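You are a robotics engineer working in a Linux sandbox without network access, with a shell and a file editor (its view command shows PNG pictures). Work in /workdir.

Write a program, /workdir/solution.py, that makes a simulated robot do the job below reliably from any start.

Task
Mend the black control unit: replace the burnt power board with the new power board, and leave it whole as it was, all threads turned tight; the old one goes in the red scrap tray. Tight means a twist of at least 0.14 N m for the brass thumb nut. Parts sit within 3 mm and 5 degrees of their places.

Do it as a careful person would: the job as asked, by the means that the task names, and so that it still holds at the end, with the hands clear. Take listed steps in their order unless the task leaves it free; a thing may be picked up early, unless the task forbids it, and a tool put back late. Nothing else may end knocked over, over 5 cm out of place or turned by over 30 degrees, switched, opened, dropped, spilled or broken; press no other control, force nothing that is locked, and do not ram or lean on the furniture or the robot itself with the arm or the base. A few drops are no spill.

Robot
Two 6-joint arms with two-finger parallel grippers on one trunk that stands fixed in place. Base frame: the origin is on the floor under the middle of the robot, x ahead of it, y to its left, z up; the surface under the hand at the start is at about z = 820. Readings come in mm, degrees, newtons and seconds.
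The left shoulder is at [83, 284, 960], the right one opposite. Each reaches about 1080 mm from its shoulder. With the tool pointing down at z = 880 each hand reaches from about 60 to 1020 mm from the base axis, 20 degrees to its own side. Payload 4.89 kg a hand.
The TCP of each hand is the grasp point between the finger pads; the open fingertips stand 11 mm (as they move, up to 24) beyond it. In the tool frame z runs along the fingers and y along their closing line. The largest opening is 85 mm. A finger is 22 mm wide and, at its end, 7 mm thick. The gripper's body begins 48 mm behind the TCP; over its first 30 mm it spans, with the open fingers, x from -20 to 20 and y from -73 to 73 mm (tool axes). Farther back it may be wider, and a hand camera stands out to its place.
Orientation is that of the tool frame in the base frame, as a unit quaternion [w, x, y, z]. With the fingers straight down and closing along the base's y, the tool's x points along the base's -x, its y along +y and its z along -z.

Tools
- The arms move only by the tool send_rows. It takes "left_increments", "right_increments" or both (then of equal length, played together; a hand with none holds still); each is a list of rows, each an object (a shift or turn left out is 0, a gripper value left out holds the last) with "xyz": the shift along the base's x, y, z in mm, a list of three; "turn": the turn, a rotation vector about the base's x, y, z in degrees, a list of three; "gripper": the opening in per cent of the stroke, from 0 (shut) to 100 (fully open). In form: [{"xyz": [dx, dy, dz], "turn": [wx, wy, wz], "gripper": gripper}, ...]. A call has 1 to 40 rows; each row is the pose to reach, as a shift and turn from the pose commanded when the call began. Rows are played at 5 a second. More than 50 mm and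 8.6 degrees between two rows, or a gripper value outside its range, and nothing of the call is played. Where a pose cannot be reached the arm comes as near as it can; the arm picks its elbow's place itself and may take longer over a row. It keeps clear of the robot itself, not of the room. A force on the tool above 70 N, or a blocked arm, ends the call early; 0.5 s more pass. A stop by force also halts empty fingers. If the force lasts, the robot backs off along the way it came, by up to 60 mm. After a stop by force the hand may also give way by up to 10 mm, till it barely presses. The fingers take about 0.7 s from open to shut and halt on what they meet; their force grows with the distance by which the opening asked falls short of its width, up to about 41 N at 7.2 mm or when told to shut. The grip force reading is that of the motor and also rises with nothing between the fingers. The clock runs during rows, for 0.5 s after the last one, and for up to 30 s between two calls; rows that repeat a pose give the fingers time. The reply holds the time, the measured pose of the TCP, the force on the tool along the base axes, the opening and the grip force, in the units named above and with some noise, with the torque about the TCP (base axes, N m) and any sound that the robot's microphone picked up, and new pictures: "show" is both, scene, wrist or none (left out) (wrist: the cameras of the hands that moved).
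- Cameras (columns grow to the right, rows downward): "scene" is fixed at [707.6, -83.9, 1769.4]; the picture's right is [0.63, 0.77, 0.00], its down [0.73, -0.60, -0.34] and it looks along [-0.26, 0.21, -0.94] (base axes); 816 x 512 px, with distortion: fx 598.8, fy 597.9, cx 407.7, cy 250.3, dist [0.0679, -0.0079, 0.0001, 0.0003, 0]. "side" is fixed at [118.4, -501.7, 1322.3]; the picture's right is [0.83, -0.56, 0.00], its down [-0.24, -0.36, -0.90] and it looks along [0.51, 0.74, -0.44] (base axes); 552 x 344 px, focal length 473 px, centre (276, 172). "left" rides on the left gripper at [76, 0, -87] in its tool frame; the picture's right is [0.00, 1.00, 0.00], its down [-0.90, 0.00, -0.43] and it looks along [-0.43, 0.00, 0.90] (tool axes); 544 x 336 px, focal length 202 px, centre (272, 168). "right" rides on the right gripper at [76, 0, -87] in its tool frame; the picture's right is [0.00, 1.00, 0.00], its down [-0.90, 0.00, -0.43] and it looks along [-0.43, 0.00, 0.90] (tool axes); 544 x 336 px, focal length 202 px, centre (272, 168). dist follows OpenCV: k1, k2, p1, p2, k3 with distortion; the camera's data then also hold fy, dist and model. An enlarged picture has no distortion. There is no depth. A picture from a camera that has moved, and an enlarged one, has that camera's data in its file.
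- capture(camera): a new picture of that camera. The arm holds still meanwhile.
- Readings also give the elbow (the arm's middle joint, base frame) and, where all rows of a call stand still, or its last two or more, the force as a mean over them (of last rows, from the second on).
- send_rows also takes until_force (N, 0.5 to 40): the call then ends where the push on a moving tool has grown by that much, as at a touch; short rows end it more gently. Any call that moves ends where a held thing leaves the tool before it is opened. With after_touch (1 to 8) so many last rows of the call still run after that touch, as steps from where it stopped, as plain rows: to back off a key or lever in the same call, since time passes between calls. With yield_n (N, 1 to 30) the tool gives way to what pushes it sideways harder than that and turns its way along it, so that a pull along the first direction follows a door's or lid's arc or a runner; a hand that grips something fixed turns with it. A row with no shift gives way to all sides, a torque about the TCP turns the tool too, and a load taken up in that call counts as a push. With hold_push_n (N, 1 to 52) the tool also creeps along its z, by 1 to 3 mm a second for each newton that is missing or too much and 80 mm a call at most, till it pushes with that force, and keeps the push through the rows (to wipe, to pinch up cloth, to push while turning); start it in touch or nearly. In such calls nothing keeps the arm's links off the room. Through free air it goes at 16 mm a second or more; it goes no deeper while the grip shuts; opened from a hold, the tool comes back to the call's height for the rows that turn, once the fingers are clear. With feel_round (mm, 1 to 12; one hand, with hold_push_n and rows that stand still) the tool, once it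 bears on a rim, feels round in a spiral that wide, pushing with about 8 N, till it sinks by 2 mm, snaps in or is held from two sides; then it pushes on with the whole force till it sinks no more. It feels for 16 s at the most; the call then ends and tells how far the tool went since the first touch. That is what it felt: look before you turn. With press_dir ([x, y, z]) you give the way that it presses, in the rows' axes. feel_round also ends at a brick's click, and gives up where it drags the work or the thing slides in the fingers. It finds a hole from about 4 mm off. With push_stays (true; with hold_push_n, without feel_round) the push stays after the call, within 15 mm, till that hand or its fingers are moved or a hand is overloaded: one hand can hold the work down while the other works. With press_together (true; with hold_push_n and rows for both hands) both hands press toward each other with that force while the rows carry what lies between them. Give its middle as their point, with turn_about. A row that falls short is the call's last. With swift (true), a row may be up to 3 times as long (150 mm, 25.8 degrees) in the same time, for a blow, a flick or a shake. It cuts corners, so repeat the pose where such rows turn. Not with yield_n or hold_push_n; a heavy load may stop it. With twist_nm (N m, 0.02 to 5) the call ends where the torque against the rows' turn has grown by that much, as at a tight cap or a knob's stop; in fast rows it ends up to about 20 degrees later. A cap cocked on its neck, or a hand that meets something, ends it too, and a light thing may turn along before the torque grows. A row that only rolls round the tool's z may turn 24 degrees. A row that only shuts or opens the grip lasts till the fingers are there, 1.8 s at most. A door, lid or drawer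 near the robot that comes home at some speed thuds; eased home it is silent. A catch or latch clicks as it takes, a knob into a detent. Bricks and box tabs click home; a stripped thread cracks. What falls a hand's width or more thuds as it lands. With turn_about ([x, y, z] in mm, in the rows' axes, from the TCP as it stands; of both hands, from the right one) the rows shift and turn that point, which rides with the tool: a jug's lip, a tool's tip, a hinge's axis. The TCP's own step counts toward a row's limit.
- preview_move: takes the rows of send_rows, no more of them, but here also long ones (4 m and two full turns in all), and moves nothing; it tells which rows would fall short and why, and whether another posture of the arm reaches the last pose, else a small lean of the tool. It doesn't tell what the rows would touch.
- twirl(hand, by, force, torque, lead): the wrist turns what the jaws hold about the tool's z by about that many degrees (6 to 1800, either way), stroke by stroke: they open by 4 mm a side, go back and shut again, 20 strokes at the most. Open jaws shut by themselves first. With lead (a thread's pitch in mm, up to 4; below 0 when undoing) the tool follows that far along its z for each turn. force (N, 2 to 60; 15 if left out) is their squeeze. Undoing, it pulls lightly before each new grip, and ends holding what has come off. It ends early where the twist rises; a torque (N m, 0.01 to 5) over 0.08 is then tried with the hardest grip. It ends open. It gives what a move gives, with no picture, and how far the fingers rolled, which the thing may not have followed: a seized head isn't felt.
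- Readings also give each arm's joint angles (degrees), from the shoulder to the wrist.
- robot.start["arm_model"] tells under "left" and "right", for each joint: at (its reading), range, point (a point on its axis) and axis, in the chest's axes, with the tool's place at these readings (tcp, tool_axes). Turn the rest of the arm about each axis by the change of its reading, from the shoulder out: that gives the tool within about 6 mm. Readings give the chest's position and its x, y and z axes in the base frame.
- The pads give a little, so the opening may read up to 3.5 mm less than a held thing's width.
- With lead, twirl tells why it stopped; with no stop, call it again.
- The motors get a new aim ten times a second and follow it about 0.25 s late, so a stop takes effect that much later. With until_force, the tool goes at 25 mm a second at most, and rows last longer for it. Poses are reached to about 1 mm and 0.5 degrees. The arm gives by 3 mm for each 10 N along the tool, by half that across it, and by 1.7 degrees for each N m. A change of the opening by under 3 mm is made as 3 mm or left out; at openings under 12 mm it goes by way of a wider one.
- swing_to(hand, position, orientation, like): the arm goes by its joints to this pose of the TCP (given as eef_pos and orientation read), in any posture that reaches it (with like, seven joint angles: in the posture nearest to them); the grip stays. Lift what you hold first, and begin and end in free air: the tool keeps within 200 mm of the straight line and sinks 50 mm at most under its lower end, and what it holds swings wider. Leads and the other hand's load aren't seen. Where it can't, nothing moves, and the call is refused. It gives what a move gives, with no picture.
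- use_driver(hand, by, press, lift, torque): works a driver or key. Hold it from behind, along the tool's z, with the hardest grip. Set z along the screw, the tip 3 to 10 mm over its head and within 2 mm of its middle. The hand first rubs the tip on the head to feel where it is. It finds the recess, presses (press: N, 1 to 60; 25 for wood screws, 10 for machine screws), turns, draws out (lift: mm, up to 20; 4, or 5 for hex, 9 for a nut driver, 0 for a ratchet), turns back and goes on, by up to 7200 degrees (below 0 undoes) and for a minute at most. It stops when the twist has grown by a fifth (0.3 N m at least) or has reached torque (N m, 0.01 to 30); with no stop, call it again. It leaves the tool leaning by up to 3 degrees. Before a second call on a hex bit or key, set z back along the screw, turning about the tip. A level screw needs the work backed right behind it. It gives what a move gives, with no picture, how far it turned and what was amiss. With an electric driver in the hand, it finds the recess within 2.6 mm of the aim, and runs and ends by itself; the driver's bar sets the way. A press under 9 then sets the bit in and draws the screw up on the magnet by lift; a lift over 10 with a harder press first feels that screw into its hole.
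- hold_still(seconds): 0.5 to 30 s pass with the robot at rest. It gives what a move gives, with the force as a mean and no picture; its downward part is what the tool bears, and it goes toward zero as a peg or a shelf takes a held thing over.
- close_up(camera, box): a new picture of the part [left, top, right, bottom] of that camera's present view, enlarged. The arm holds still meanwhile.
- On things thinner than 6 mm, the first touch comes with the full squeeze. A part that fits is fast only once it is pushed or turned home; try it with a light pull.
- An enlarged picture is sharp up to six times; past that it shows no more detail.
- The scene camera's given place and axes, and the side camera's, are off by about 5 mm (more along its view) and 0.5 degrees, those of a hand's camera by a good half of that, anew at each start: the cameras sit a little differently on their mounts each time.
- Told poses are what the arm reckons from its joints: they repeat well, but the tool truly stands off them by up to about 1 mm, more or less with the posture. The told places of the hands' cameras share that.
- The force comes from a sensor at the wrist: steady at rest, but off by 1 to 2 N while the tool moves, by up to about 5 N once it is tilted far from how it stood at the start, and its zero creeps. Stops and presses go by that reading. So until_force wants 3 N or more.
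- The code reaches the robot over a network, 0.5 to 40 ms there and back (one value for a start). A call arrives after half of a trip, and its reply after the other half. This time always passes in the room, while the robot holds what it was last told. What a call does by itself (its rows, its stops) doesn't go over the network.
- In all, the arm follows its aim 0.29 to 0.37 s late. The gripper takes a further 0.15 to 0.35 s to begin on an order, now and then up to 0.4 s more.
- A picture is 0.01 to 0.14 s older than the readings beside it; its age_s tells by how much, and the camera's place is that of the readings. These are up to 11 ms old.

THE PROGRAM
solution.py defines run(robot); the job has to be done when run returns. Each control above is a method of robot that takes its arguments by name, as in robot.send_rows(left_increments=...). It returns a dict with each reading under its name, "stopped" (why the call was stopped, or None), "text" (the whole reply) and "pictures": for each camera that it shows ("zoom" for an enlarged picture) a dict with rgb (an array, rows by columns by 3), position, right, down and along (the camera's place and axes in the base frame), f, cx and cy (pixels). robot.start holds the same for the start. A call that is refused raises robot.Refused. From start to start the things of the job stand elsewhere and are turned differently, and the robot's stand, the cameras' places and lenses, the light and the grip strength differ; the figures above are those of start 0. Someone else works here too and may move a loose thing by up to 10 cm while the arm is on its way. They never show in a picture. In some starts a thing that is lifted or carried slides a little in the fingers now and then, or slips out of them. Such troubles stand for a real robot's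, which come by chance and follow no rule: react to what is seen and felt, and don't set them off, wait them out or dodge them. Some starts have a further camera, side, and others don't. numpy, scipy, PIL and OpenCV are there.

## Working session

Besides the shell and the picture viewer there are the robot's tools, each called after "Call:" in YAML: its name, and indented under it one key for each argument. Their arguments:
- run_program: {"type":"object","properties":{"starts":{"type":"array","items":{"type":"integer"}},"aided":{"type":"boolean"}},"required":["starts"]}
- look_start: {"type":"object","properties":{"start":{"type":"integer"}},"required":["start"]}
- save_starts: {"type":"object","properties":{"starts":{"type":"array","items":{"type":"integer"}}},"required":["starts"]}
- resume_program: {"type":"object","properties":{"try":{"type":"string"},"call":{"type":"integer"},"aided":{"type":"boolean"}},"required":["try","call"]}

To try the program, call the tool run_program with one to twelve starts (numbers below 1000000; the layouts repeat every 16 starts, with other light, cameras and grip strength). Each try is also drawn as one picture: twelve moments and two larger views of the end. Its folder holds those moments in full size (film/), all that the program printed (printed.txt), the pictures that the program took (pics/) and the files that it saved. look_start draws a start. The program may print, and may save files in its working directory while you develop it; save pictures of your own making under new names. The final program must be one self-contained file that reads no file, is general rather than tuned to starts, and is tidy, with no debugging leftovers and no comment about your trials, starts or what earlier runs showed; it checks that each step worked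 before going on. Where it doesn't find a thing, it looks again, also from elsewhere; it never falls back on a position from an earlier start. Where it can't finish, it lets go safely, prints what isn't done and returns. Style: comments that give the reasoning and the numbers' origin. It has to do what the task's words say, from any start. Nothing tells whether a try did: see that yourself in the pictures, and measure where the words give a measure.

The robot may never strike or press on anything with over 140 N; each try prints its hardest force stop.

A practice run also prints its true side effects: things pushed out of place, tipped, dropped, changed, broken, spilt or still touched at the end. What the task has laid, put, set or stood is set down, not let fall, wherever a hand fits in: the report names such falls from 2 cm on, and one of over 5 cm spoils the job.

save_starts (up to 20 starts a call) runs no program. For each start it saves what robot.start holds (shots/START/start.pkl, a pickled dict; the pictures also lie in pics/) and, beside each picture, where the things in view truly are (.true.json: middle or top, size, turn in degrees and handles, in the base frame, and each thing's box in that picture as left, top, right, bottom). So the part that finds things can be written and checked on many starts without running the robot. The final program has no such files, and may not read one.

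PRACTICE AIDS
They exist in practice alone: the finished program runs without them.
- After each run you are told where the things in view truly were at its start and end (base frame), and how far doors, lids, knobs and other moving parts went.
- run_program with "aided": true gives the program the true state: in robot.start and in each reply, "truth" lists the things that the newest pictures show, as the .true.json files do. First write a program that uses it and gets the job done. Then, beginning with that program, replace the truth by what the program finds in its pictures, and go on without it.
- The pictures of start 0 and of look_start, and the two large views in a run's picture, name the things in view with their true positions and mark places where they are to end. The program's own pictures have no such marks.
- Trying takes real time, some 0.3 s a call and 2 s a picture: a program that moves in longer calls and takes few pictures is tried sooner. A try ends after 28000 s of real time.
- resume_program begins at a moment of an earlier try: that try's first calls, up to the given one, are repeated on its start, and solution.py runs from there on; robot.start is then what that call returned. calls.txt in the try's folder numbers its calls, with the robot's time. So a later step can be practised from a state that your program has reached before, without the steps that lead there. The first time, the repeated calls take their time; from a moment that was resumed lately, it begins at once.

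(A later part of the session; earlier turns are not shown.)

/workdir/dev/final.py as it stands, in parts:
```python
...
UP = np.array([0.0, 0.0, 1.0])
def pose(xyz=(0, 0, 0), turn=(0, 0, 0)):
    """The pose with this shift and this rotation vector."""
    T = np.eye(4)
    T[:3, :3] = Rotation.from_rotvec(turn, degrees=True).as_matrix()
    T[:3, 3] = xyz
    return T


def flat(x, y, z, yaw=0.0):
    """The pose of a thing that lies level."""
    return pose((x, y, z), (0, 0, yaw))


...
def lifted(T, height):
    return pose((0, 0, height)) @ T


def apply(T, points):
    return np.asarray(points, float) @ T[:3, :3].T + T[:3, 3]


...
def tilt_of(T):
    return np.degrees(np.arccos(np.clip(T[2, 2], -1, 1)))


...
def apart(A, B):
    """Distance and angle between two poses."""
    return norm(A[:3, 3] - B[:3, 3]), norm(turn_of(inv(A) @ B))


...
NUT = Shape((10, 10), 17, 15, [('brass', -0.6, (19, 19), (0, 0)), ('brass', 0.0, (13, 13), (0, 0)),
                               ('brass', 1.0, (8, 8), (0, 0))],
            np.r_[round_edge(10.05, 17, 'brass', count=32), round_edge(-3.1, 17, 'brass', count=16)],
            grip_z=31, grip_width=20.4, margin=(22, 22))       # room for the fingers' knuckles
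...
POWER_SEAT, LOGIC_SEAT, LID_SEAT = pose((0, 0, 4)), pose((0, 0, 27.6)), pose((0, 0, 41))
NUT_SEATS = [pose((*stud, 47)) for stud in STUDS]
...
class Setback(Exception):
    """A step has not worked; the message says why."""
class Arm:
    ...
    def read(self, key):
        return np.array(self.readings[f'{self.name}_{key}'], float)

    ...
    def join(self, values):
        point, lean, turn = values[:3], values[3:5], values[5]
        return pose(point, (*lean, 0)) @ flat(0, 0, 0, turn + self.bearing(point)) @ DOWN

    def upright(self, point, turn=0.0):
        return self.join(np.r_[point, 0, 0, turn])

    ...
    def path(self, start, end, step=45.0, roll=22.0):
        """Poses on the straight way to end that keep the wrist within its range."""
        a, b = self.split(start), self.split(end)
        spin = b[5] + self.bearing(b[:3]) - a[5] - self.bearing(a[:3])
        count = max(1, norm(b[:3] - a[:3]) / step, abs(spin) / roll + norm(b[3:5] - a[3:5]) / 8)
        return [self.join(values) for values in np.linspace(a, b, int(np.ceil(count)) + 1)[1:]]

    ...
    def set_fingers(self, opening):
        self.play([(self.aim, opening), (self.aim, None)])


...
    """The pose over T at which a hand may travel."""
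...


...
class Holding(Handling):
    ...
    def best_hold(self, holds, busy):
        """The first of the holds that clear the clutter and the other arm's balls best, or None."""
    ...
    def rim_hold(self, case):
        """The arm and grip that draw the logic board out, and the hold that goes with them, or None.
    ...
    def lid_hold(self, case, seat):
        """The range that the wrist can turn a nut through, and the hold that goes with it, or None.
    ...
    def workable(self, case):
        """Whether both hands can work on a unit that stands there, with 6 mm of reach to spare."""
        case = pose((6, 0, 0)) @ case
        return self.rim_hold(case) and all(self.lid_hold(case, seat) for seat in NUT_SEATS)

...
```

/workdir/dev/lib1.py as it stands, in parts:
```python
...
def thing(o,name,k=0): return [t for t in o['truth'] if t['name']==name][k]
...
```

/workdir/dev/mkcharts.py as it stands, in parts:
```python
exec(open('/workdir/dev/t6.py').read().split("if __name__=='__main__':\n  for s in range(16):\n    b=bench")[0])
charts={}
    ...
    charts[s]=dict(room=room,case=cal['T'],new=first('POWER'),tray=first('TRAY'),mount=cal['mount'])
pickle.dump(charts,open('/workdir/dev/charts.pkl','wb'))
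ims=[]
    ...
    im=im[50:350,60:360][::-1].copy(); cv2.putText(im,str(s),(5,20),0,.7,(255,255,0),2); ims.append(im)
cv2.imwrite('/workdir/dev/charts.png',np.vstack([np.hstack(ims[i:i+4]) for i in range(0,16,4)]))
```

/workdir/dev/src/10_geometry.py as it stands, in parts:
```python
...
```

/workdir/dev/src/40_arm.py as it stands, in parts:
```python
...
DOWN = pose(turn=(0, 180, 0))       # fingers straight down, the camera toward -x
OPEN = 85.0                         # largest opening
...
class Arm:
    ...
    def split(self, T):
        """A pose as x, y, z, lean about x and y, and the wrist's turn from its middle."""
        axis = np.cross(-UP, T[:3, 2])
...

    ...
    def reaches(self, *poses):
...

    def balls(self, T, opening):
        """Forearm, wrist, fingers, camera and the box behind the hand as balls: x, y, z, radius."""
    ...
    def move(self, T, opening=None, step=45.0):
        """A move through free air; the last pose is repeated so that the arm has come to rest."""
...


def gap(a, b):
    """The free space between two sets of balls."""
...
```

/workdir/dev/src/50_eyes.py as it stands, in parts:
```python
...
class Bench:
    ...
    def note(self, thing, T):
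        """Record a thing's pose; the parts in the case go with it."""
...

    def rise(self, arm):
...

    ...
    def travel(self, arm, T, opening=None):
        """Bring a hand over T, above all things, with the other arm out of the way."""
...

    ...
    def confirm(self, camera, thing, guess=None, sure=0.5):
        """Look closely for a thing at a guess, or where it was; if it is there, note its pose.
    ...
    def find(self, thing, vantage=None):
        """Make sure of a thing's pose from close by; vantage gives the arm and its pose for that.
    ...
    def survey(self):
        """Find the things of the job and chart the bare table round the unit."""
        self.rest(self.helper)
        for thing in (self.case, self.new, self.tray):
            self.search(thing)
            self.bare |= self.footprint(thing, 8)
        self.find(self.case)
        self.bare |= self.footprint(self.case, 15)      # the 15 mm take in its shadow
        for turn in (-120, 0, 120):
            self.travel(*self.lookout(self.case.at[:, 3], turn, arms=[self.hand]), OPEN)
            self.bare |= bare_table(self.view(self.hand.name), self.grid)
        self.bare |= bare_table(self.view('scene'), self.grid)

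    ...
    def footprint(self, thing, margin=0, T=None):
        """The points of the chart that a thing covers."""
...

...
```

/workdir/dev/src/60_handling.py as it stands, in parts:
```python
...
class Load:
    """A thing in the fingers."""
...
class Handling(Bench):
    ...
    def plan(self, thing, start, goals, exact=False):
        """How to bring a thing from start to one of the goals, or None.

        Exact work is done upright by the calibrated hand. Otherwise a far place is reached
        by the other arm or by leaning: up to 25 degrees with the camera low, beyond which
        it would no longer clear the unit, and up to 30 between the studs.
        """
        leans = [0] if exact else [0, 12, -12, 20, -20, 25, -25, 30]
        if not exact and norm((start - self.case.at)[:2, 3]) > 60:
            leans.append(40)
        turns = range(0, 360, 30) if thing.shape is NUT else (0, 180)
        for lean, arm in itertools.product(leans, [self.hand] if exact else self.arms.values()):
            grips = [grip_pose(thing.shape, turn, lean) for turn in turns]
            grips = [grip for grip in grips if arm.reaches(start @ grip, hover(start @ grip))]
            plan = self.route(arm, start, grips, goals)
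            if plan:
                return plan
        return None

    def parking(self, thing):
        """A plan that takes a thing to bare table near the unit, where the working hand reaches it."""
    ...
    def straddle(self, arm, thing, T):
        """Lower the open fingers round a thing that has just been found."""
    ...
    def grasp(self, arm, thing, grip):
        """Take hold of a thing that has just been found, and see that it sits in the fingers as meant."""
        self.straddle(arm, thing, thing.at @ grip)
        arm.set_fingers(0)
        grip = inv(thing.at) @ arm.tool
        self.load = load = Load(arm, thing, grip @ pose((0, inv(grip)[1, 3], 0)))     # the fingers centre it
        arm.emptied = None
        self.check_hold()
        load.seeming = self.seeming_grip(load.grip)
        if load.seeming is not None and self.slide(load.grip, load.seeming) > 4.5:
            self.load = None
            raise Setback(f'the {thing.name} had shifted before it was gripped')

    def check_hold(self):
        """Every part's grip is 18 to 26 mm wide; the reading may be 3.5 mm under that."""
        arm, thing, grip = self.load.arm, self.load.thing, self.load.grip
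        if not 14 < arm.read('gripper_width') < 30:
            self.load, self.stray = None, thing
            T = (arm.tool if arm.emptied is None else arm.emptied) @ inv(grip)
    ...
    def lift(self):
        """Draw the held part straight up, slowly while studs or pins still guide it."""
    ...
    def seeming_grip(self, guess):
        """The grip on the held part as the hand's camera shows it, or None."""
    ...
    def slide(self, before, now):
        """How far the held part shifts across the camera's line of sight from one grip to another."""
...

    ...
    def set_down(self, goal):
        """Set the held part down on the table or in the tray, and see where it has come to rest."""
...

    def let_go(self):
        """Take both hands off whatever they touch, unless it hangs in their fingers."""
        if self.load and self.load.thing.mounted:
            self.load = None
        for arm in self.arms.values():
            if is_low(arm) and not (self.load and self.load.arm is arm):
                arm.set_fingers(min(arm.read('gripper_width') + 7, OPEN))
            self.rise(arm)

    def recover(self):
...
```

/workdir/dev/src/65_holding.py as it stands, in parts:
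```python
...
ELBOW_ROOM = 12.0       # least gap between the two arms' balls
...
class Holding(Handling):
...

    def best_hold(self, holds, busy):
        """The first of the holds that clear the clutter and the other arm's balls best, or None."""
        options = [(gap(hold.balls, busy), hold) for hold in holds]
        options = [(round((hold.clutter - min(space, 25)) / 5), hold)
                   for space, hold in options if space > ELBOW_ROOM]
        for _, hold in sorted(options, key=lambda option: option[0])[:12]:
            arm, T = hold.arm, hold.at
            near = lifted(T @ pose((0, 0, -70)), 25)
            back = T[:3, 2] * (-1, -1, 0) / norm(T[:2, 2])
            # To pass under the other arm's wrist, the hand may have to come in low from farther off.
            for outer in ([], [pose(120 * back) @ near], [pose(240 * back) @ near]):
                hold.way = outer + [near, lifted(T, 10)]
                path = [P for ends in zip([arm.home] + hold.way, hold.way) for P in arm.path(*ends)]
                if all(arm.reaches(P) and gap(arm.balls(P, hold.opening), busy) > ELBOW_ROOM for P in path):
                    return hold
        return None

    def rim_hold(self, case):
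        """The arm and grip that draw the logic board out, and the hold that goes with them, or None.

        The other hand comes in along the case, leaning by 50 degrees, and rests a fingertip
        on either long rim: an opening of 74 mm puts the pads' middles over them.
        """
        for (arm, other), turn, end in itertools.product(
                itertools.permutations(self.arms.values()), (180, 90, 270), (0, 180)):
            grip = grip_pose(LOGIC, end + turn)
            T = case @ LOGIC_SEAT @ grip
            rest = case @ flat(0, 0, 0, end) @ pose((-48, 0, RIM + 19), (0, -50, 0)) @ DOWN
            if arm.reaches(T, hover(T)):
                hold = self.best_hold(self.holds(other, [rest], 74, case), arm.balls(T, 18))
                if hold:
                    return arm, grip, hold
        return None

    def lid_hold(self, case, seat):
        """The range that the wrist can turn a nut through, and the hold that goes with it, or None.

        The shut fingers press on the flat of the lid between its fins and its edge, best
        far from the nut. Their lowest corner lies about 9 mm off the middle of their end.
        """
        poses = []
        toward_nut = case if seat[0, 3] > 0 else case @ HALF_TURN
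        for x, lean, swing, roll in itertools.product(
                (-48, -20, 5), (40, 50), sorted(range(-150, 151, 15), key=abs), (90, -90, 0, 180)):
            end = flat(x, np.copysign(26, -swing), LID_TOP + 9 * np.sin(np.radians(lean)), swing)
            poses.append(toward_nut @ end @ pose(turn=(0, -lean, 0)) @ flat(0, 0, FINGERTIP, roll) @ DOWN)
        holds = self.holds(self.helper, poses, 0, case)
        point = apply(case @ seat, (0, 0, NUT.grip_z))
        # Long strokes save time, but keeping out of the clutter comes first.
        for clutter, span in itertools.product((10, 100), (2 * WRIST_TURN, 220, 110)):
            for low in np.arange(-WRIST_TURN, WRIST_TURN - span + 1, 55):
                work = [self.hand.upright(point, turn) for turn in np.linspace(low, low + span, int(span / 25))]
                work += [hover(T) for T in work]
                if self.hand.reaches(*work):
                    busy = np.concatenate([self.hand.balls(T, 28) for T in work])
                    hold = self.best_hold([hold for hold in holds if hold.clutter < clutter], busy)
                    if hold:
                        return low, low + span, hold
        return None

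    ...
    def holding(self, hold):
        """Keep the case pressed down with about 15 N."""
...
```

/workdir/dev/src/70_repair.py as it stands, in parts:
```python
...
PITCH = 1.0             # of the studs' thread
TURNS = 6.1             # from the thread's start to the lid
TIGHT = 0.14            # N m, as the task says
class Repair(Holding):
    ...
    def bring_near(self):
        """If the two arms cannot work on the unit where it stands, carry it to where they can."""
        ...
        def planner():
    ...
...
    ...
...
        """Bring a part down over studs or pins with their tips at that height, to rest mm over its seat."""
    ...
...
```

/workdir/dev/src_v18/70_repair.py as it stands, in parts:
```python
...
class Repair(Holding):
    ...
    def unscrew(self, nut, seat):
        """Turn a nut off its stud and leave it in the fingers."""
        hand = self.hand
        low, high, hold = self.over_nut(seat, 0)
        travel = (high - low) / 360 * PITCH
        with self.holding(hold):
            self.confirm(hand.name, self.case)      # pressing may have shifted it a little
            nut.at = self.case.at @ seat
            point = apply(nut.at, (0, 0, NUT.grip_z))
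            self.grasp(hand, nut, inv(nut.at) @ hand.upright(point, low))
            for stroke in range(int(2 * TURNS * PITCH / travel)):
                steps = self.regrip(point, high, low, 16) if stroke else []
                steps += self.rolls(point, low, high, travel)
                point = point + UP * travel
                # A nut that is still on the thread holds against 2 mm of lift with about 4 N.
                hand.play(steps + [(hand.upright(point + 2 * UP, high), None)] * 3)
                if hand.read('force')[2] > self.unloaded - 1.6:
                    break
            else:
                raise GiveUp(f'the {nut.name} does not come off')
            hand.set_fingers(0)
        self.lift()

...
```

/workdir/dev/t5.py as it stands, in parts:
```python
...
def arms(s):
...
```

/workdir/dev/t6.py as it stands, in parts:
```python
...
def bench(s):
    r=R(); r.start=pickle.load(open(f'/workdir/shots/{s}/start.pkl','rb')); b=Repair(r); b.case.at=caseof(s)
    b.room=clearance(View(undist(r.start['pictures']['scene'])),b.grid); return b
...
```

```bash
            distance = np.maximum(*(norm(self.grid - arm.base, axis=-1) for arm in self.arms.values()))
            cost = distance + 0.5 * norm(self.grid - case.at[:3, 3], axis=-1)
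            for goals in itertools.islice(self.spots(case, [self.hand], cost), 12):
                for goal in sorted(goals, key=lambda goal: apart(goal, case.at)[1])[:8]:
                    plan = self.plan(case, case.at, [goal])
                    if plan and self.workable(goal):
                        return plan
            raise Setback('there is no place where both hands can work on the unit')

        self.find_case()
        while not self.workable(case.at):
            if self.origin is None:
                self.origin = case.at
            self.set_down(self.fetch(case, planner))

    def put_back(self):
        if self.origin is not None:
            self.set_down(self.take(self.case, [self.origin], False))

    def rolls(self, point, start, end, rise=0.0):
        """Steps that roll the upright hand about a point, from one turn of the wrist to another."""
        shares = np.linspace(0, 1, int(np.ceil(abs(end - start) / 23.8)) + 1)[1:]      # 24 degrees a row
        return [(self.hand.upright(point + UP * rise * s, start + (end - start) * s), None) for s in shares]

    def regrip(self, point, start, end, opening):
        """Steps that let go of a nut, turn the wrist back and take it again."""
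        here = self.hand.upright(point, start)
        return [(here, None), (here, NUT.grip_width + 6), *self.rolls(point, start, end),
                (self.hand.upright(point, end), opening)]

    @contextmanager
    def at_nut(self, nut, undoing):
        """Have the hand over a nut and the unit held down; gives the ends of the wrist's stroke."""
        self.find_case()
        found = self.lid_hold(self.case.at, nut.seat)
        if not found:
            raise Setback('no second hand can reach the lid to hold it down')
        low, high, hold = found
        self.travel(self.hand, self.hand.upright(nut.at[:3, 3], low if undoing else high), 28)
        with self.holding(hold):
            # Pressing may have shifted it a little; the two hands now hide much of it.
            before = self.case.at
            if not self.confirm(self.hand.name, self.case, sure=0.25) or max(apart(before, self.case.at)) > 4:
                raise Setback('the unit has moved')
            yield low, high

    def unscrew(self, nut):
        """Turn a nut off its stud and lift it away."""
        hand = self.hand
        with self.at_nut(nut, True) as (low, high):
            unloaded = hand.read('force')[2]
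            travel = (high - low) / 360 * PITCH
            point = apply(nut.at, (0, 0, NUT.grip_z))
            self.grasp(hand, nut, inv(nut.at) @ hand.upright(point, low))
            for stroke in range(int(2 * TURNS * PITCH / travel)):
                # An opening of 16 mm squeezes with about 25 N.
                steps = self.regrip(point, high, low, 16) if stroke else []
                steps += self.rolls(point, low, high, travel)
                point = point + UP * min(travel, max(0, nut.at[2, 3] + NUT.grip_z + 7 - point[2]))
                # A nut that is still on the thread holds against 2 mm of lift with about 4 N.
                hand.play(steps + [(hand.upright(point + 2 * UP, high), None)] * 3)
                if hand.read('force')[2] > unloaded - 1.6:
                    break
            else:
                raise Setback(f'the {nut.name} does not come off')
            hand.set_fingers(0)
            nut.mounted = False
            nut.at = lifted(nut.at, NUT_REST)
            self.load = Load(hand, nut, inv(lifted(nut.at, 3.5)) @ hand.tool)
        self.lift()

    def unplug(self, logic):
        """Draw the logic board out; it is a push fit, which holds more than the case weighs."""
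        self.find_case()
        found = self.rim_hold(self.case.at)
        if not found:
            raise Setback('no second hand can reach the case to hold it down')
        arm, grip, hold = found
        self.travel(arm, logic.at @ grip)
        self.grasp(arm, logic, grip)
        with self.holding(hold):
            # It lets go at about 6 N; 25 N would mean that something is caught.
            rows = [(lifted(arm.aim, height), None) for height in (1, 2, 3, 4, 5, 6, 6, 6)]
            if 'force' in (arm.play(rows, until_force=25)['stopped'] or ''):
                raise Setback('the logic board does not come out')
            logic.mounted = False
        self.lift()

    def pick_off(self, lid):
        self.find_case()
        self.fetch(lid, lambda: self.parking(lid))

    def remove(self, thing, draw):
        """Take a part off the unit and leave it on the table."""
        if thing.mounted:
            draw(thing)
            self.park()

    def scrap(self):
        """Lay the burnt board in the tray; either way along it, it fits within 18 degrees."""
        burnt, tray = self.burnt, self.tray
        if burnt.mounted:
            self.find_case()
        self.find(tray)
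        goals = [tray.at @ flat(0, 0, TRAY_FLOOR, end + yaw) for end in (0, 180) for yaw in (0, -18, 18)]
        self.set_down(self.take(burnt, goals, False))
        self.find(tray)
        if not self.confirm_scrapped():
            raise Setback('the burnt power board is not in the tray')

    def confirm_scrapped(self):
        T = inv(self.tray.at) @ self.burnt.at
        return np.all(abs(T[:2, 3]) < np.subtract(TRAY.half, 25)) and tilt_of(T) < 6

    def insert(self, thing, tips, rest):
        """Bring a part down over studs or pins with their tips at that height, to rest mm over its seat."""
        hand = self.hand
        self.find_case()
        turns = range(0, 360, 15) if thing.shape is NUT else [0]
        goal = self.take(thing, [self.case.at @ thing.seat @ flat(0, 0, 0, turn) for turn in turns], True)
        entry = tips - thing.seat[2, 3]
        for _ in range(2):
            self.carry(goal)
            height = self.lower(goal, entry)
            if rest + 2.5 < height < entry + 3:     # it stands on the tips: feel for the holes
                hand.play([(hand.aim, None)] * 5, hold_push_n=8, feel_round=4)
                self.check_hold()
                height = self.height_over(goal)
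            if abs(height - rest) < 2.5:
                thing.mounted, thing.at = True, goal
                return
        raise Setback(f'the {thing.name} does not go down into its place')

    def leave_seated(self, thing, rest=0.0):
        """Let go of a part in its seat and see that it lies there."""
        self.release(lifted(self.case.at @ thing.seat, rest))
        self.travel(self.hand, self.hand.aim, OPEN)
        if not (self.confirm(self.hand.name, thing) and self.sits(thing)):
            self.stray = thing
            raise Setback(f'the {thing.name} does not lie in its place')

    def fit_loose(self, thing, tips, rest=0.0):
        """Fit a part that simply rests in its place."""
        if not thing.mounted:
            self.insert(thing, tips, rest)
            self.leave_seated(thing, rest)

    def fit_logic(self):
        """The logic board rests 1 mm high until about 15 N snap it into its plug."""
        hand, logic = self.hand, self.logic
        if logic.mounted:
            self.find_case()
            grip = self.plan(logic, logic.at, [logic.at], True).grip
            self.travel(hand, logic.at @ grip)
            self.grasp(hand, logic, grip)
        else:
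            self.insert(logic, STUD_TIP, 1)
        snapped, zero = False, hand.read('force')[2]
        while not snapped and hand.read('force')[2] < zero + 28 and self.height_over(logic.at) > -4:
            snapped = 'snap' in hand.play([(lifted(hand.aim, -depth), None) for depth in (1, 2, 2)])['text']
        pressed = hand.read('force')[2] > zero + 25
        hand.move(hand.tool)
        self.leave_seated(logic)
        if not (snapped or pressed):
            raise Setback('the logic board does not snap in')

    def tighten(self, point, start):
        """Turn a nut on with the hardest grip, 2 degrees at a time; returns the greatest twist.

        It goes from snug to tight within 4 degrees. Half as much again as the task asks
        covers the sensor's noise and the thread's friction.
        """
        hand, twist = self.hand, 0.0
        zero = hand.read('moment')[2]
        hand.set_fingers(0)
        for turn in np.arange(start - 2, start - 61, -2):
            hand.play([(hand.upright(point, turn), None)] * 2)
            twist = max(twist, hand.read('moment')[2] - zero)
            if twist > 1.5 * TIGHT:
                break
        return twist, turn

    def fit_nut(self, nut):
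        hand = self.hand
        self.fit_loose(nut, STUD_TIP, NUT_REST)
        with self.at_nut(nut, False) as (low, high):
            travel = (high - low) / 360 * PITCH
            point = apply(nut.at, (0, 0, NUT.grip_z + 1))
            self.straddle(hand, nut, hand.upright(point, high))
            turn = high
            for turns in (TURNS + 0.3, 1, 1, 2):
                for _ in range(int(np.ceil(turns * PITCH / travel))):
                    # 1.5 mm of push start the thread; so light a grip slips once the nut is snug.
                    pushed = point - 1.5 * UP
                    hand.play(self.regrip(point, turn, high, 17) + [(hand.upright(pushed, high), None)]
                              + self.rolls(pushed, high, low, -travel))
                    turn = low
                hand.play(self.regrip(point, turn, high, None) + [(hand.upright(point, high), None)])
                twist, turn = self.tighten(point, high)
                hand.set_fingers(NUT.grip_width + 7)
                if twist > 1.35 * TIGHT:
                    break
            else:
                raise Setback(f'the {nut.name} does not come tight')
            self.rise(hand)

    def steps(self):
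        """What has to be done, in its order: words, method and arguments."""
        return [
            ('find the things', self.survey),
            ('bring the unit within reach', self.bring_near),
            ('calibrate the camera', self.calibrate),
            *((f'take off the {nut.name}', self.remove, nut, self.unscrew) for nut in self.nuts),
            ('take off the lid', self.remove, self.lid, self.pick_off),
            ('take out the logic board', self.remove, self.logic, self.unplug),
            ('lay the burnt power board in the scrap tray', self.scrap),
            ('fit the new power board', self.fit_loose, self.new, PIN_TIP),
            ('plug in the logic board', self.fit_logic),
            ('put on the lid', self.fit_loose, self.lid, STUD_TIP),
            *((f'screw the {nut.name} tight', self.fit_nut, nut) for nut in self.nuts),
            ('put the unit back', self.put_back),
        ]

    def withdraw(self):
        """Set down what is still held, wherever it first touches, and take both hands away."""
        self.let_go()
        if self.load:
            with suppress(Setback):
                self.park()
        if self.load:
            arm = self.load.arm
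            arm.feel(lifted(arm.aim, -self.height_over(flat(0, 0, TABLE - 5))), 10)
            self.release(arm.tool @ inv(self.load.grip))
        for arm in self.arms.values():
            self.rest(arm)


def run(robot):
    repair = Repair(robot)
    steps = repair.steps()
    try:
        while steps:
            repair.persist(*steps[0][1:])
            del steps[0]
    except (Setback, robot.Refused) as reason:
        print(f'Stopped: {reason}. Not done:', '; '.join(step[0] for step in steps))
    try:
        repair.withdraw()
    except (Setback, robot.Refused) as reason:
        print(f'The hands could not be taken away: {reason}.')
E
python - <<'E'
def sub(f,a,b):
    p='src/'+f; s=open(p).read(); assert s.count(a)==1,(f,a,s.count(a)); open(p,'w').write(s.replace(a,b))
sub('00_head.py',"import contextmanager","import contextmanager, suppress")
sub('10_geometry.py',"def lifted(T, height):","HALF_TURN = flat(0, 0, 0, 180)\n\n\ndef lifted(T, height):")
sub('20_parts.py',"NUT_SEATS = [pose((*stud, 47)) for stud in STUDS]","NUT_SEATS = [pose((*stud, 47)) for stud in STUDS]\nNUT_REST = 4.7      # how high over its seat a loose nut rests on the start of the thread")
sub('40_arm.py',"DOWN = pose(turn=(0, 180, 0)) ","TABLE = 820.0                       # the stated height of the table\nTRANSIT = 112.0                     # TCP over it at which a held part clears the unit's nuts by 15 mm\nDOWN = pose(turn=(0, 180, 0)) ")
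sub('50_eyes.py',"TRANSIT = 112.0         # TCP over the table at which a held part clears the unit's nuts by 15 mm\n","")
sub('40_arm.py',"        self.aim = self.tool        # the commanded","        # High in front of its own shoulder, an arm is out of the other's way and of the cameras'.\n        self.home = self.upright(self.base + (340, 0, 210))\n        self.aim = self.tool        # the commanded")
sub('40_arm.py',"def gap(a, b):","def hover(T):\n    \"\"\"The pose over T at which a hand may travel.\"\"\"\n    return lifted(T, max(0.0, TABLE + TRANSIT - T[2, 3]))\n\n\ndef is_low(arm):\n    return arm.aim[2, 3] < TABLE + TRANSIT - 3\n\n\ndef gap(a, b):")
sub('60_handling.py',"def grip_pose(shape","ATTEMPTS = 6            # at any one step\n\n\ndef grip_pose(shape")
E
cat >> debug.py <<'E'
def _trace(cls, name, fmt):
    f = getattr(cls, name)
    def g(self, *a, **k):
        r = f(self, *a, **k); LOG('      ' + name, *fmt(self, r, *a)); return r
    setattr(cls, name, g)
_trace(Repair, 'lower', lambda s, r, *a: (s.load.thing.name, '%.1f' % r))
_trace(Repair, 'tighten', lambda s, r, *a: ('%.2f' % r[0], 'after %.0f' % (a[1] - r[1])))
_trace(Repair, 'slide', lambda s, r, b, n: (s.load.thing.name, _who(), '%.2f' % r, (inv(n) - inv(b))[:3, 3], turn_of(inv(n) @ b)))
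_trace(Repair, 'locate', lambda s, r, t: (t.name, show(t.at), 'sits', s.sits(t)))
_trace(Repair, 'parking', lambda s, r, t: (t.name, r.arm.name, show(r.goal)))
_persist = Repair.persist
def _p(self, step, *a):
    LOG('STEP', _n['call'], step.__name__, *[x.name for x in a if isinstance(x, Thing)]); return _persist(self, step, *a)
Repair.persist = _p
_si = Setback.__init__
def _sb(self, *a): _si(self, *a); LOG('SETBACK', _n['call'], *a)
Setback.__init__ = _sb
E
sh build.sh; grep -n "level\b" src/*.py | grep -v "#\|\"\"\"" | head
```

```text
1547 solution.py
src/30_vision.py:122:    level = np.einsum('nkc,nc->nk', np.log(colour + 8), cue)
```

```bash
cd /workdir/dev; cat > ed.py <<'E'
def sub(f,a,b):
    p='/workdir/dev/src/'+f; s=open(p).read(); assert s.count(a)==1,(f,a,s.count(a)); open(p,'w').write(s.replace(a,b))
E
python - <<'E'
from ed import sub
sub('60_handling.py','''        self.straddle(arm, thing, thing.at @ grip)
        arm.set_fingers(0)
        grip = inv(thing.at) @ arm.tool
        self.load = load = Load(arm, thing, grip @ pose((0, inv(grip)[1, 3], 0)))     # the fingers centre it
        arm.emptied = None
        self.check_hold()
        load.seeming = self.seeming_grip(load.grip)
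        if load.seeming is not None and self.slide(load.grip, load.seeming) > 4.5:
            self.load = None
            raise Setback(f'the {thing.name} had shifted before it was gripped')
''','''        self.straddle(arm, thing, thing.at @ grip)
        load = self.clasp(arm, thing, thing.at)
        if load.seeming is not None and self.slide(load.grip, load.seeming) > 4.5:
            self.load = None
            raise Setback(f'the {thing.name} had shifted before it was gripped')

    def clasp(self, arm, thing, T):
        """Shut the fingers on a thing at T, which they centre, and note how it looks in them."""
        arm.set_fingers(0)
        arm.emptied = None
        grip = inv(T) @ arm.tool
        self.load = Load(arm, thing, grip @ pose((0, inv(grip)[1, 3], 0)))
        self.check_hold()
        self.load.seeming = self.seeming_grip(self.load.grip)
        return self.load
''')
sub('60_handling.py',"if not exact and norm((start - self.case.at)[:2, 3]) > 60:","if not exact and (thing is self.case or norm((start - self.case.at)[:2, 3]) > 60):")
sub('70_repair.py',"            self.grasp(hand, nut, inv(nut.at) @ hand.upright(point, low))\n","            self.straddle(hand, nut, hand.upright(point, low))\n            hand.set_fingers(0)\n")
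sub('70_repair.py',"point + UP * min(travel, max(0, nut.at[2, 3] + NUT.grip_z + 7 - point[2]))","point + UP * travel")
sub('70_repair.py','''            hand.set_fingers(0)
            nut.mounted = False
            nut.at = lifted(nut.at, NUT_REST)
            self.load = Load(hand, nut, inv(lifted(nut.at, 3.5)) @ hand.tool)
''','''            nut.mounted = False
            # It has risen by the thread's length, the 2 mm of lift and a part of a stroke.
            self.clasp(hand, nut, lifted(nut.at, TURNS * PITCH + 2.2))
''')
sub('70_repair.py','''        while not self.workable(case.at):
            if self.origin is None:
                self.origin = case.at
            self.set_down(self.fetch(case, planner))
''','''        if not self.workable(case.at):
            if self.origin is None:
                self.origin = case.at
            self.set_down(self.fetch(case, planner))
            self.chart()
''')
sub('70_repair.py','''                twist, turn = self.tighten(point, high)
''','''                twist, turn = self.tighten(point, high)
                if hand.read('gripper_width') < 14:
                    self.stray = nut
                    raise Setback(f'the {nut.name} has come off its stud')
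''')
sub('50_eyes.py','''        self.find(self.case)
        self.bare |= self.footprint(self.case, 15) ''','''        self.find(self.case)
        self.chart()

    def chart(self):
        self.bare |= self.footprint(self.case, 15) ''')
E
sh build.sh; cat > t7.py <<'E'
import pickle,time,sys
sys.path.insert(0,'/workdir/dev')
exec(open('/workdir/dev/final.py').read())
np.set_printoptions(precision=1,suppress=True,linewidth=170)
CH=pickle.load(open('/workdir/dev/charts.pkl','rb'))
class R: pass
def bench(s):
    r=R(); r.start=pickle.load(open(f'/workdir/shots/{s}/start.pkl','rb')); b=Repair(r); c=CH[s]
    b.new.at,b.tray.at=c['new'],c['tray']; b.note(b.case,c['case']); b.bare=c['room']>4
    b.bare|=b.footprint(b.case,15)|b.footprint(b.new,8)|b.footprint(b.tray,8); return b
def desc(h):
    T=h.at; return 'l%2.0f w%d c%2.0f'%(180-tilt_of(T),len(h.way),h.clutter)
def pd(p): return 'NONE' if p is None else '%s%.0f'%(p.arm.name[0],180-tilt_of(p.grip))
def draw(b,s):
    im=cv2.cvtColor(np.uint8(b.bare*150),cv2.COLOR_GRAY2BGR)
    for t,col in zip(b.things,((0,255,255),(0,0,255),(0,255,0),(0,128,0),(255,0,0),(30,30,30),(0,160,255),(0,160,255))):
        if t.mounted: continue
        x,y=t.shape.half; p=apply(t.at,[(x,y,0),(-x,y,0),(-x,-y,0),(x,-y,0)])[:,:2]
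        cv2.fillPoly(im,[np.int32((p-(50,-600))/3)],col)
    im=im[50:350,60:360][::-1].copy(); cv2.putText(im,str(s),(5,20),0,.7,(255,255,0),2); return im
def dry(b):
    line=''; t=time.time()
    if not b.workable(b.case.at):
        got=[]
        def fetch(thing,planner): got.append(planner()); raise StopIteration
        b.find_case=lambda:None; b.fetch=fetch
        try: b.bring_near()
        except StopIteration: pass
        line+=' MOVE %s by %.0f %.0f'%(pd(got[0]),*apart(got[0].goal,b.case.at)); b.note(b.case,got[0].goal)
        line+=' back '+pd(b.plan(b.case,b.case.at,[b.origin]))
    C=b.case.at; arm,grip,h=b.rim_hold(C); line+=f' rim {arm.name[0]} '+desc(h)
    for seat in NUT_SEATS: lo,hi,h=b.lid_hold(C,seat); line+=f' | {hi-lo:3.0f} '+desc(h)
    for th in (*b.nuts,b.lid,b.logic):
        b.load=None
        if th.shape is NUT: g=inv(th.at)@b.hand.upright(apply(th.at,(0,0,31)),hi); b.load=Load(b.hand,th,g); b.hand.aim=hover(th.at@g)
        if th is b.logic: b.load=Load(arm,th,grip); arm.aim=hover(th.at@grip)
        p=b.parking(th); th.mounted=False; th.at=p.goal; b.load=None
        line+=' %s:%.0f'%(pd(p),norm((p.goal-C)[:2,3]))
        goals=[C@th.seat@flat(0,0,0,y) for y in (range(0,360,15) if th.shape is NUT else [0])]
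        if not b.plan(th,th.at,goals,True): line+='!'
    goals=[b.tray.at@flat(0,0,4,e+y) for e in (0,180) for y in (0,-18,18)]
    for th,goals,exact in ((b.burnt,goals,False),(b.new,[C@POWER_SEAT],True)):
        line+=' | '
        for k in range(4):
            p=b.plan(th,th.at,goals,exact)
            if p: line+=pd(p); th.at=p.goal; th.mounted=th is b.new; break
            p=b.parking(th); line+='via'+pd(p)+' '; th.at=p.goal; th.mounted=False
        else: line+='FAIL'
    return line+' %.0fs'%(time.time()-t)
def one(s):
    b=bench(s)
    try: line=dry(b)
    except Setback as e: line=str(e)
    return f'{s:2d}'+line,draw(b,s)
if __name__=='__main__':
    from multiprocessing import Pool
    out=Pool(4).map(one,range(16)); ims=[o[1] for o in out]
    print('\n'.join(o[0] for o in out))
    cv2.imwrite('/workdir/dev/charts.png',np.vstack([np.hstack(ims[i:i+4]) for i in range(0,16,4)]))
E
nproc; OMP_NUM_THREADS=1 python t7.py
```

```text
1559 solution.py
2multiprocessing.pool.RemoteTraceback: 
"""
Traceback (most recent call last):
  File "/workdir/dev/t7.py", line 52, in one
    try: line=dry(b)
              ~~~^^^
  File "/workdir/dev/t7.py", line 32, in dry
    for seat in NUT_SEATS: lo,hi,h=b.lid_hold(C,seat); line+=f' | {hi-lo:3.0f} '+desc(h)
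                           ^^^^^^^
TypeError: cannot unpack non-iterable NoneType object
"""

The above exception was the direct cause of the following exception:

Traceback (most recent call last):
  File "/workdir/dev/t7.py", line 57, in <module>
    out=Pool(4).map(one,range(16)); ims=[o[1] for o in out]
TypeError: cannot unpack non-iterable NoneType object
```

```bash
cd /workdir/dev; sed -i 's/    except Setback as e: line=str(e)/    except Exception as e: line=repr(e)+str(b.case.at[:2,3])+str(yaw_of(b.case.at))/; s/Pool(4)/Pool(2)/' t7.py; time OMP_NUM_THREADS=1 python t7.py
```

```text
 0 rim r l50 w2 c 0 | 332 l40 w2 c 0 | 110 l50 w3 c 0 r0:99 r0:106 r0:168 r0:158 | r0 | r0 8s
 1 rim r l50 w2 c 1 | 332 l40 w2 c 0 | 220 l40 w2 c 0 r0:90 r0:92 r0:168 r0:140 | r0 | r0 7s
 2 rim r l50 w2 c 0 | 332 l40 w2 c 0 | 332 l40 w2 c 0 r0:100 r0:113 r0:154 r0:220 | r0 | viar0 r0 6s
 3 rim r l50 w2 c 0 | 332 l40 w2 c 0 | 110 l50 w3 c 6 r0:105 r0:121 r0:202 r0:195 | l12 | vial0 r0 5s
 4 rim r l50 w2 c14 | 332 l40 w2 c 0 | 332 l50 w2 c 0 r0:100 r0:101 r0:168 r0:147 | r0 | r0 6s
 5 rim r l50 w2 c65 | 332 l40 w2 c 0 | 332 l40 w2 c 3 r0:95 r0:109 r0:171 r0:171 | r0 | r0 5s
 6 rim r l50 w2 c65 | 332 l40 w2 c 0 | 110 l50 w3 c 0 r0:87 r0:87 r0:167 r0:138 | r0 | r0 9s
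 7 rim r l50 w2 c 0 | 332 l40 w2 c 0 | 110 l50 w2 c 0 r0:88 r0:88 r0:172 r0:144 | r0 | r0 11s
 8 rim r l50 w2 c 0 | 332 l40 w2 c 0 | 220 l40 w2 c 3 r0:87 r0:113 r0:174 r0:167 | r0 | r0 4s
 9 rim r l50 w2 c 0 | 332 l40 w2 c 0 | 332 l50 w2 c 0 r0:87 r0:88 r0:168 r0:168 | r0 | r0 4s
10 rim r l50 w2 c13 | 332 l40 w2 c 0 | 332 l40 w2 c 0 r0:87 r0:88 r0:168 r0:136 | r0 | r0 5s
11 rim r l50 w2 c14 | 332 l40 w2 c 0 | 220 l40 w3 c 0 r0:87 r0:119 r0:181 r0:123 | r0 | r0 6s
12 MOVE r0 by 46 3 back r0 rim r l50 w2 c65 | 332 l40 w2 c 0 | 110 l50 w2 c 6 r0:119 r0:122 r0:226 r0:149 | l25 | viar25 r0 3s
13TypeError('cannot unpack non-iterable NoneType object')[738.6  49.8]-38.70022901846403
14 rim r l50 w2 c15 | 332 l40 w2 c 0 | 220 l40 w2 c 0 r0:101 r0:106 r0:168 r0:154 | r0 | r0 12s
15 rim l l50 w2 c65 | 332 l40 w2 c 0 | 332 l40 w2 c 0 r0:87 r0:87 r0:173 l0:149 | r0 | r0 4s
real	1m4.539s
user	1m41.369s
sys	0m1.015s
```

```bash
cd /workdir/dev; cat > t8.py <<'E'
exec(open('t7.py').read().split("if __name__")[0])
b=bench(13); hand,H=b.hand,b.helper; case=b.case.at
for seat in NUT_SEATS[1:]:
    point=apply(case@seat,(0,0,31)); tn=case if seat[0,3]>0 else case@HALF_TURN
    keys=list(itertools.product((-48,-20,5),(40,50,60),range(-165,166,15),(90,-90,0,180)))
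    poses=[tn@flat(x,np.copysign(26,-swing),47+9*np.sin(np.radians(lean)),swing)@pose(turn=(0,-lean,0))@flat(0,0,24,roll)@DOWN for x,lean,swing,roll in keys]
    key={id(T):k for T,k in zip(poses,keys)}
    holds=b.holds(H,poses,0,case); print(point,len(holds))
    for low,span in ((-166,332),(-166,220),(-110,220),(-54,220),(-166,110),(-110,110),(-55,110),(0,110),(55,110)):
        work=[hand.upright(point,t) for t in np.linspace(low,low+span,int(span/25))]; work+=[hover(T) for T in work]
        busy=np.concatenate([hand.balls(T,28) for T in work])
        o=sorted([(round(gap(h.balls,busy)),int(h.clutter),*key[id(h.at)],h) for h in holds],key=lambda x:-x[0])
        print(low,span,sum(x[0]>12 for x in o),[(x[:-1],int(b.best_hold([x[-1]],busy) is not None)) for x in o[:3]], 'ok',sum(b.best_hold([x[-1]],busy) is not None for x in o if x[0]>12))
E
python t8.py
```

```text
[698.   82.3 898. ] 423
-166 332 5 [((19, 31, -20, 60, 90, 90), 0), ((19, 31, -20, 60, 90, -90), 0), ((15, 15, -48, 50, 90, -90), 0)] ok 0
-166 220 10 [((33, 58, -48, 50, 90, 0), 0), ((26, 15, -48, 50, 90, 180), 0), ((26, 31, -20, 60, 90, -90), 0)] ok 0
-110 220 37 [((53, 58, -48, 50, 90, 0), 0), ((50, 15, -48, 50, 90, -90), 0), ((42, 15, -48, 50, 90, 90), 0)] ok 3
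-54 220 7 [((19, 31, -20, 60, 90, 90), 0), ((19, 31, -20, 60, 90, -90), 0), ((17, 31, -48, 60, 105, 90), 0)] ok 0
-166 110 21 [((33, 58, -48, 50, 90, 0), 0), ((26, 15, -48, 50, 90, 180), 0), ((26, 31, -20, 60, 90, -90), 0)] ok 5
-110 110 39 [((57, 15, -48, 50, 90, -90), 0), ((54, 58, -48, 50, 90, 0), 0), ((43, 2, -48, 40, 90, -90), 0)] ok 4
-55 110 42 [((56, 15, -48, 50, 90, -90), 0), ((53, 58, -48, 50, 90, 0), 0), ((44, 2, -48, 40, 90, -90), 0)] ok 11
0 110 40 [((53, 58, -48, 50, 90, 0), 0), ((50, 15, -48, 50, 90, -90), 0), ((43, 15, -48, 50, 90, 90), 0)] ok 14
55 110 10 [((19, 31, -20, 60, 90, 90), 0), ((19, 31, -20, 60, 90, -90), 0), ((17, 8, -48, 60, -105, 90), 0)] ok 0
```

```bash
cd /workdir/dev; python - <<'E'
from ed import sub
s=open('src/65_holding.py').read()
a=s.index("    def best_hold("); b=s.index("    def rim_hold(")
s=s[:a]+'''    def way_to(self, hold, waiting):
        """Poses that lead from an arm's home to its hold, past the other arm's balls, or None."""
        arm, T = hold.arm, hold.at
        near = lifted(T @ pose((0, 0, -70)), 25)
        behind = T[:3, 2] * (-1, -1, 0) / norm(T[:2, 2])
        aside = np.array([0, -arm.side, 0])
        # To pass under or round the other arm's wrist, the hand may have to come in from farther off.
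        for shift in ([], [120 * behind], [240 * behind], [120 * aside], [240 * aside]):
            way = [pose(xyz) @ near for xyz in shift] + [near, lifted(T, 10)]
            path = [P for ends in zip([arm.home] + way, way) for P in arm.path(*ends)]
            if all(arm.reaches(P) and gap(arm.balls(P, hold.opening), waiting) > ELBOW_ROOM for P in path[::-1]):
                return way
        return None

    def best_hold(self, holds, busy, waiting):
        """The first of the holds that clear the clutter and the other arm best, or None.

        That arm's balls are those that it sweeps at work, and those while it waits for the hold.
        """
        options = [(gap(hold.balls, busy), hold) for hold in holds]
        options = [(round((hold.clutter - min(space, 25)) / 5), hold)
                   for space, hold in options if space > ELBOW_ROOM]
        for _, hold in sorted(options, key=lambda option: option[0])[:20]:
            hold.way = self.way_to(hold, waiting)
            if hold.way:
                return hold
        return None

'''+s[b:]
open('src/65_holding.py','w').write(s)
sub('65_holding.py',"hold = self.best_hold(self.holds(other, [rest], 74, case), arm.balls(T, 18))","balls = arm.balls(T, 18)\n                hold = self.best_hold(self.holds(other, [rest], 74, case), balls, balls)")
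sub('65_holding.py',"hold = self.best_hold([hold for hold in holds if hold.clutter < clutter], busy)","waiting = self.hand.balls(hover(self.hand.upright(point, low + span / 2)), 28)\n                    hold = self.best_hold([hold for hold in holds if hold.clutter < clutter], busy, waiting)")
sub('70_repair.py','''    def at_nut(self, nut, undoing):''','''    def at_nut(self, nut):''')
sub('70_repair.py','''        self.travel(self.hand, self.hand.upright(nut.at[:3, 3], low if undoing else high), 28)
        with self.holding(hold):
            # Pressing may have shifted it a little; the two hands now hide much of it.
            before = self.case.at
            if not self.confirm(self.hand.name, self.case, sure=0.25) or max(apart(before, self.case.at)) > 4:
                raise Setback('the unit has moved')
            yield low, high
''','''        hand, before = self.hand, self.case.at
        waiting = hover(hand.upright(nut.at[:3, 3], (low + high) / 2))
        self.travel(hand, waiting, 28)
        with self.holding(hold):
            # Pressing may have shifted it a little; the two hands now hide much of it.
            if not self.confirm(hand.name, self.case, sure=0.25) or max(apart(before, self.case.at)) > 4:
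                raise Setback('the unit has moved')
            try:
                yield low, high
            finally:
                self.let_go(hand)
                hand.move(waiting)
''')
sub('70_repair.py',"self.at_nut(nut, True)","self.at_nut(nut)")
sub('70_repair.py',"self.at_nut(nut, False)","self.at_nut(nut)")
sub('70_repair.py','''lifted(nut.at, TURNS * PITCH + 2.2))
        self.lift()
''','''lifted(nut.at, TURNS * PITCH + 2.2))
            self.lift()
''')
sub('70_repair.py','''                hand.set_fingers(NUT.grip_width + 7)
                if twist > 1.35 * TIGHT:
                    break
            else:
                raise Setback(f'the {nut.name} does not come tight')
            self.rise(hand)
''','''                if twist > 1.35 * TIGHT:
                    return
            raise Setback(f'the {nut.name} does not come tight')
''')
sub('60_handling.py','''    def let_go(self):
        """Take both hands off whatever they touch, unless it hangs in their fingers."""
        if self.load and self.load.thing.mounted:
            self.load = None
        for arm in self.arms.values():
            if is_low(arm) and not (self.load and self.load.arm is arm):
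                arm.set_fingers(min(arm.read('gripper_width') + 7, OPEN))
            self.rise(arm)
''','''    def let_go(self, *arms):
        """Raise hands off whatever they touch; only a loose part stays in the fingers."""
        if self.load and self.load.thing.mounted:
            self.load = None
        for arm in filter(is_low, arms):
            if not (self.load and self.load.arm is arm):
                arm.set_fingers(min(arm.read('gripper_width') + 7, OPEN))
            self.rise(arm)
''')
sub('60_handling.py',"        self.let_go()\n","        self.let_go(*self.arms.values())\n")
sub('70_repair.py',"        self.let_go()\n","        self.let_go(*self.arms.values())\n")
E
sh build.sh;  time OMP_NUM_THREADS=1 python t7.py
```

```text
1574 solution.py
 0 rim r l50 w2 c 0 | 332 l40 w2 c 0 | 220 l40 w3 c 0 r0:99 r0:106 r0:168 r0:158 | r0 | r0 5s
 1 rim r l50 w2 c 1 | 332 l40 w2 c 0 | 220 l40 w2 c 0 r0:90 r0:92 r0:168 r0:140 | r0 | r0 4s
 2 rim r l50 w2 c 0 | 332 l40 w2 c 0 | 332 l40 w2 c 0 r0:100 r0:113 r0:154 r0:220 | r0 | viar0 r0 4s
 3 rim r l50 w2 c 0 | 332 l40 w2 c 0 | 110 l50 w2 c 6 r0:105 r0:121 r0:202 r0:195 | l12 | vial0 r0 3s
 4 rim r l50 w2 c14 | 332 l40 w2 c 0 | 332 l50 w2 c 0 r0:100 r0:101 r0:168 r0:147 | r0 | r0 4s
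 5 rim r l50 w2 c65 | 332 l40 w2 c 0 | 332 l40 w2 c 3 r0:95 r0:109 r0:171 r0:171 | r0 | r0 4s
 6 rim r l50 w2 c65 | 332 l40 w2 c 0 | 220 l40 w2 c 0 r0:87 r0:87 r0:167 r0:138 | r0 | r0 4s
 7 rim r l50 w2 c 0 | 332 l40 w2 c 0 | 332 l40 w2 c 3 r0:88 r0:88 r0:172 r0:144 | r0 | r0 3s
 8 rim r l50 w2 c 0 | 332 l40 w2 c 0 | 220 l40 w2 c 3 r0:87 r0:113 r0:174 r0:167 | r0 | r0 3s
 9 rim r l50 w2 c 0 | 332 l40 w2 c 0 | 332 l50 w3 c 0 r0:87 r0:88 r0:168 r0:168 | r0 | r0 3s
10 rim r l50 w2 c13 | 332 l40 w2 c 0 | 332 l40 w2 c 0 r0:87 r0:88 r0:168 r0:136 | r0 | r0 4s
11 rim r l50 w2 c14 | 332 l40 w2 c 0 | 220 l40 w2 c 0 r0:87 r0:119 r0:181 r0:123 | r0 | r0 4s
12 MOVE r0 by 46 3 back r0 rim r l50 w2 c65 | 332 l40 w2 c 0 | 110 l50 w2 c 6 r0:119 r0:122 r0:226 r0:149 | l25 | viar25 r0 3s
13 rim r l50 w2 c11 | 332 l40 w2 c 0 | 220 l40 w2 c 0 r0:116 r0:124 r0:167 r0:240 | r0 | r0 5s
14 rim r l50 w2 c15 | 332 l40 w2 c 0 | 332 l50 w2 c 0 r0:101 r0:106 r0:168 r0:154 | r0 | r0 5s
15 rim l l50 w2 c65 | 332 l40 w2 c 0 | 332 l40 w2 c 0 r0:87 r0:87 r0:173 l0:149 | r0 | r0 3s
real	0m34.012s
user	1m1.510s
sys	0m0.955s
```

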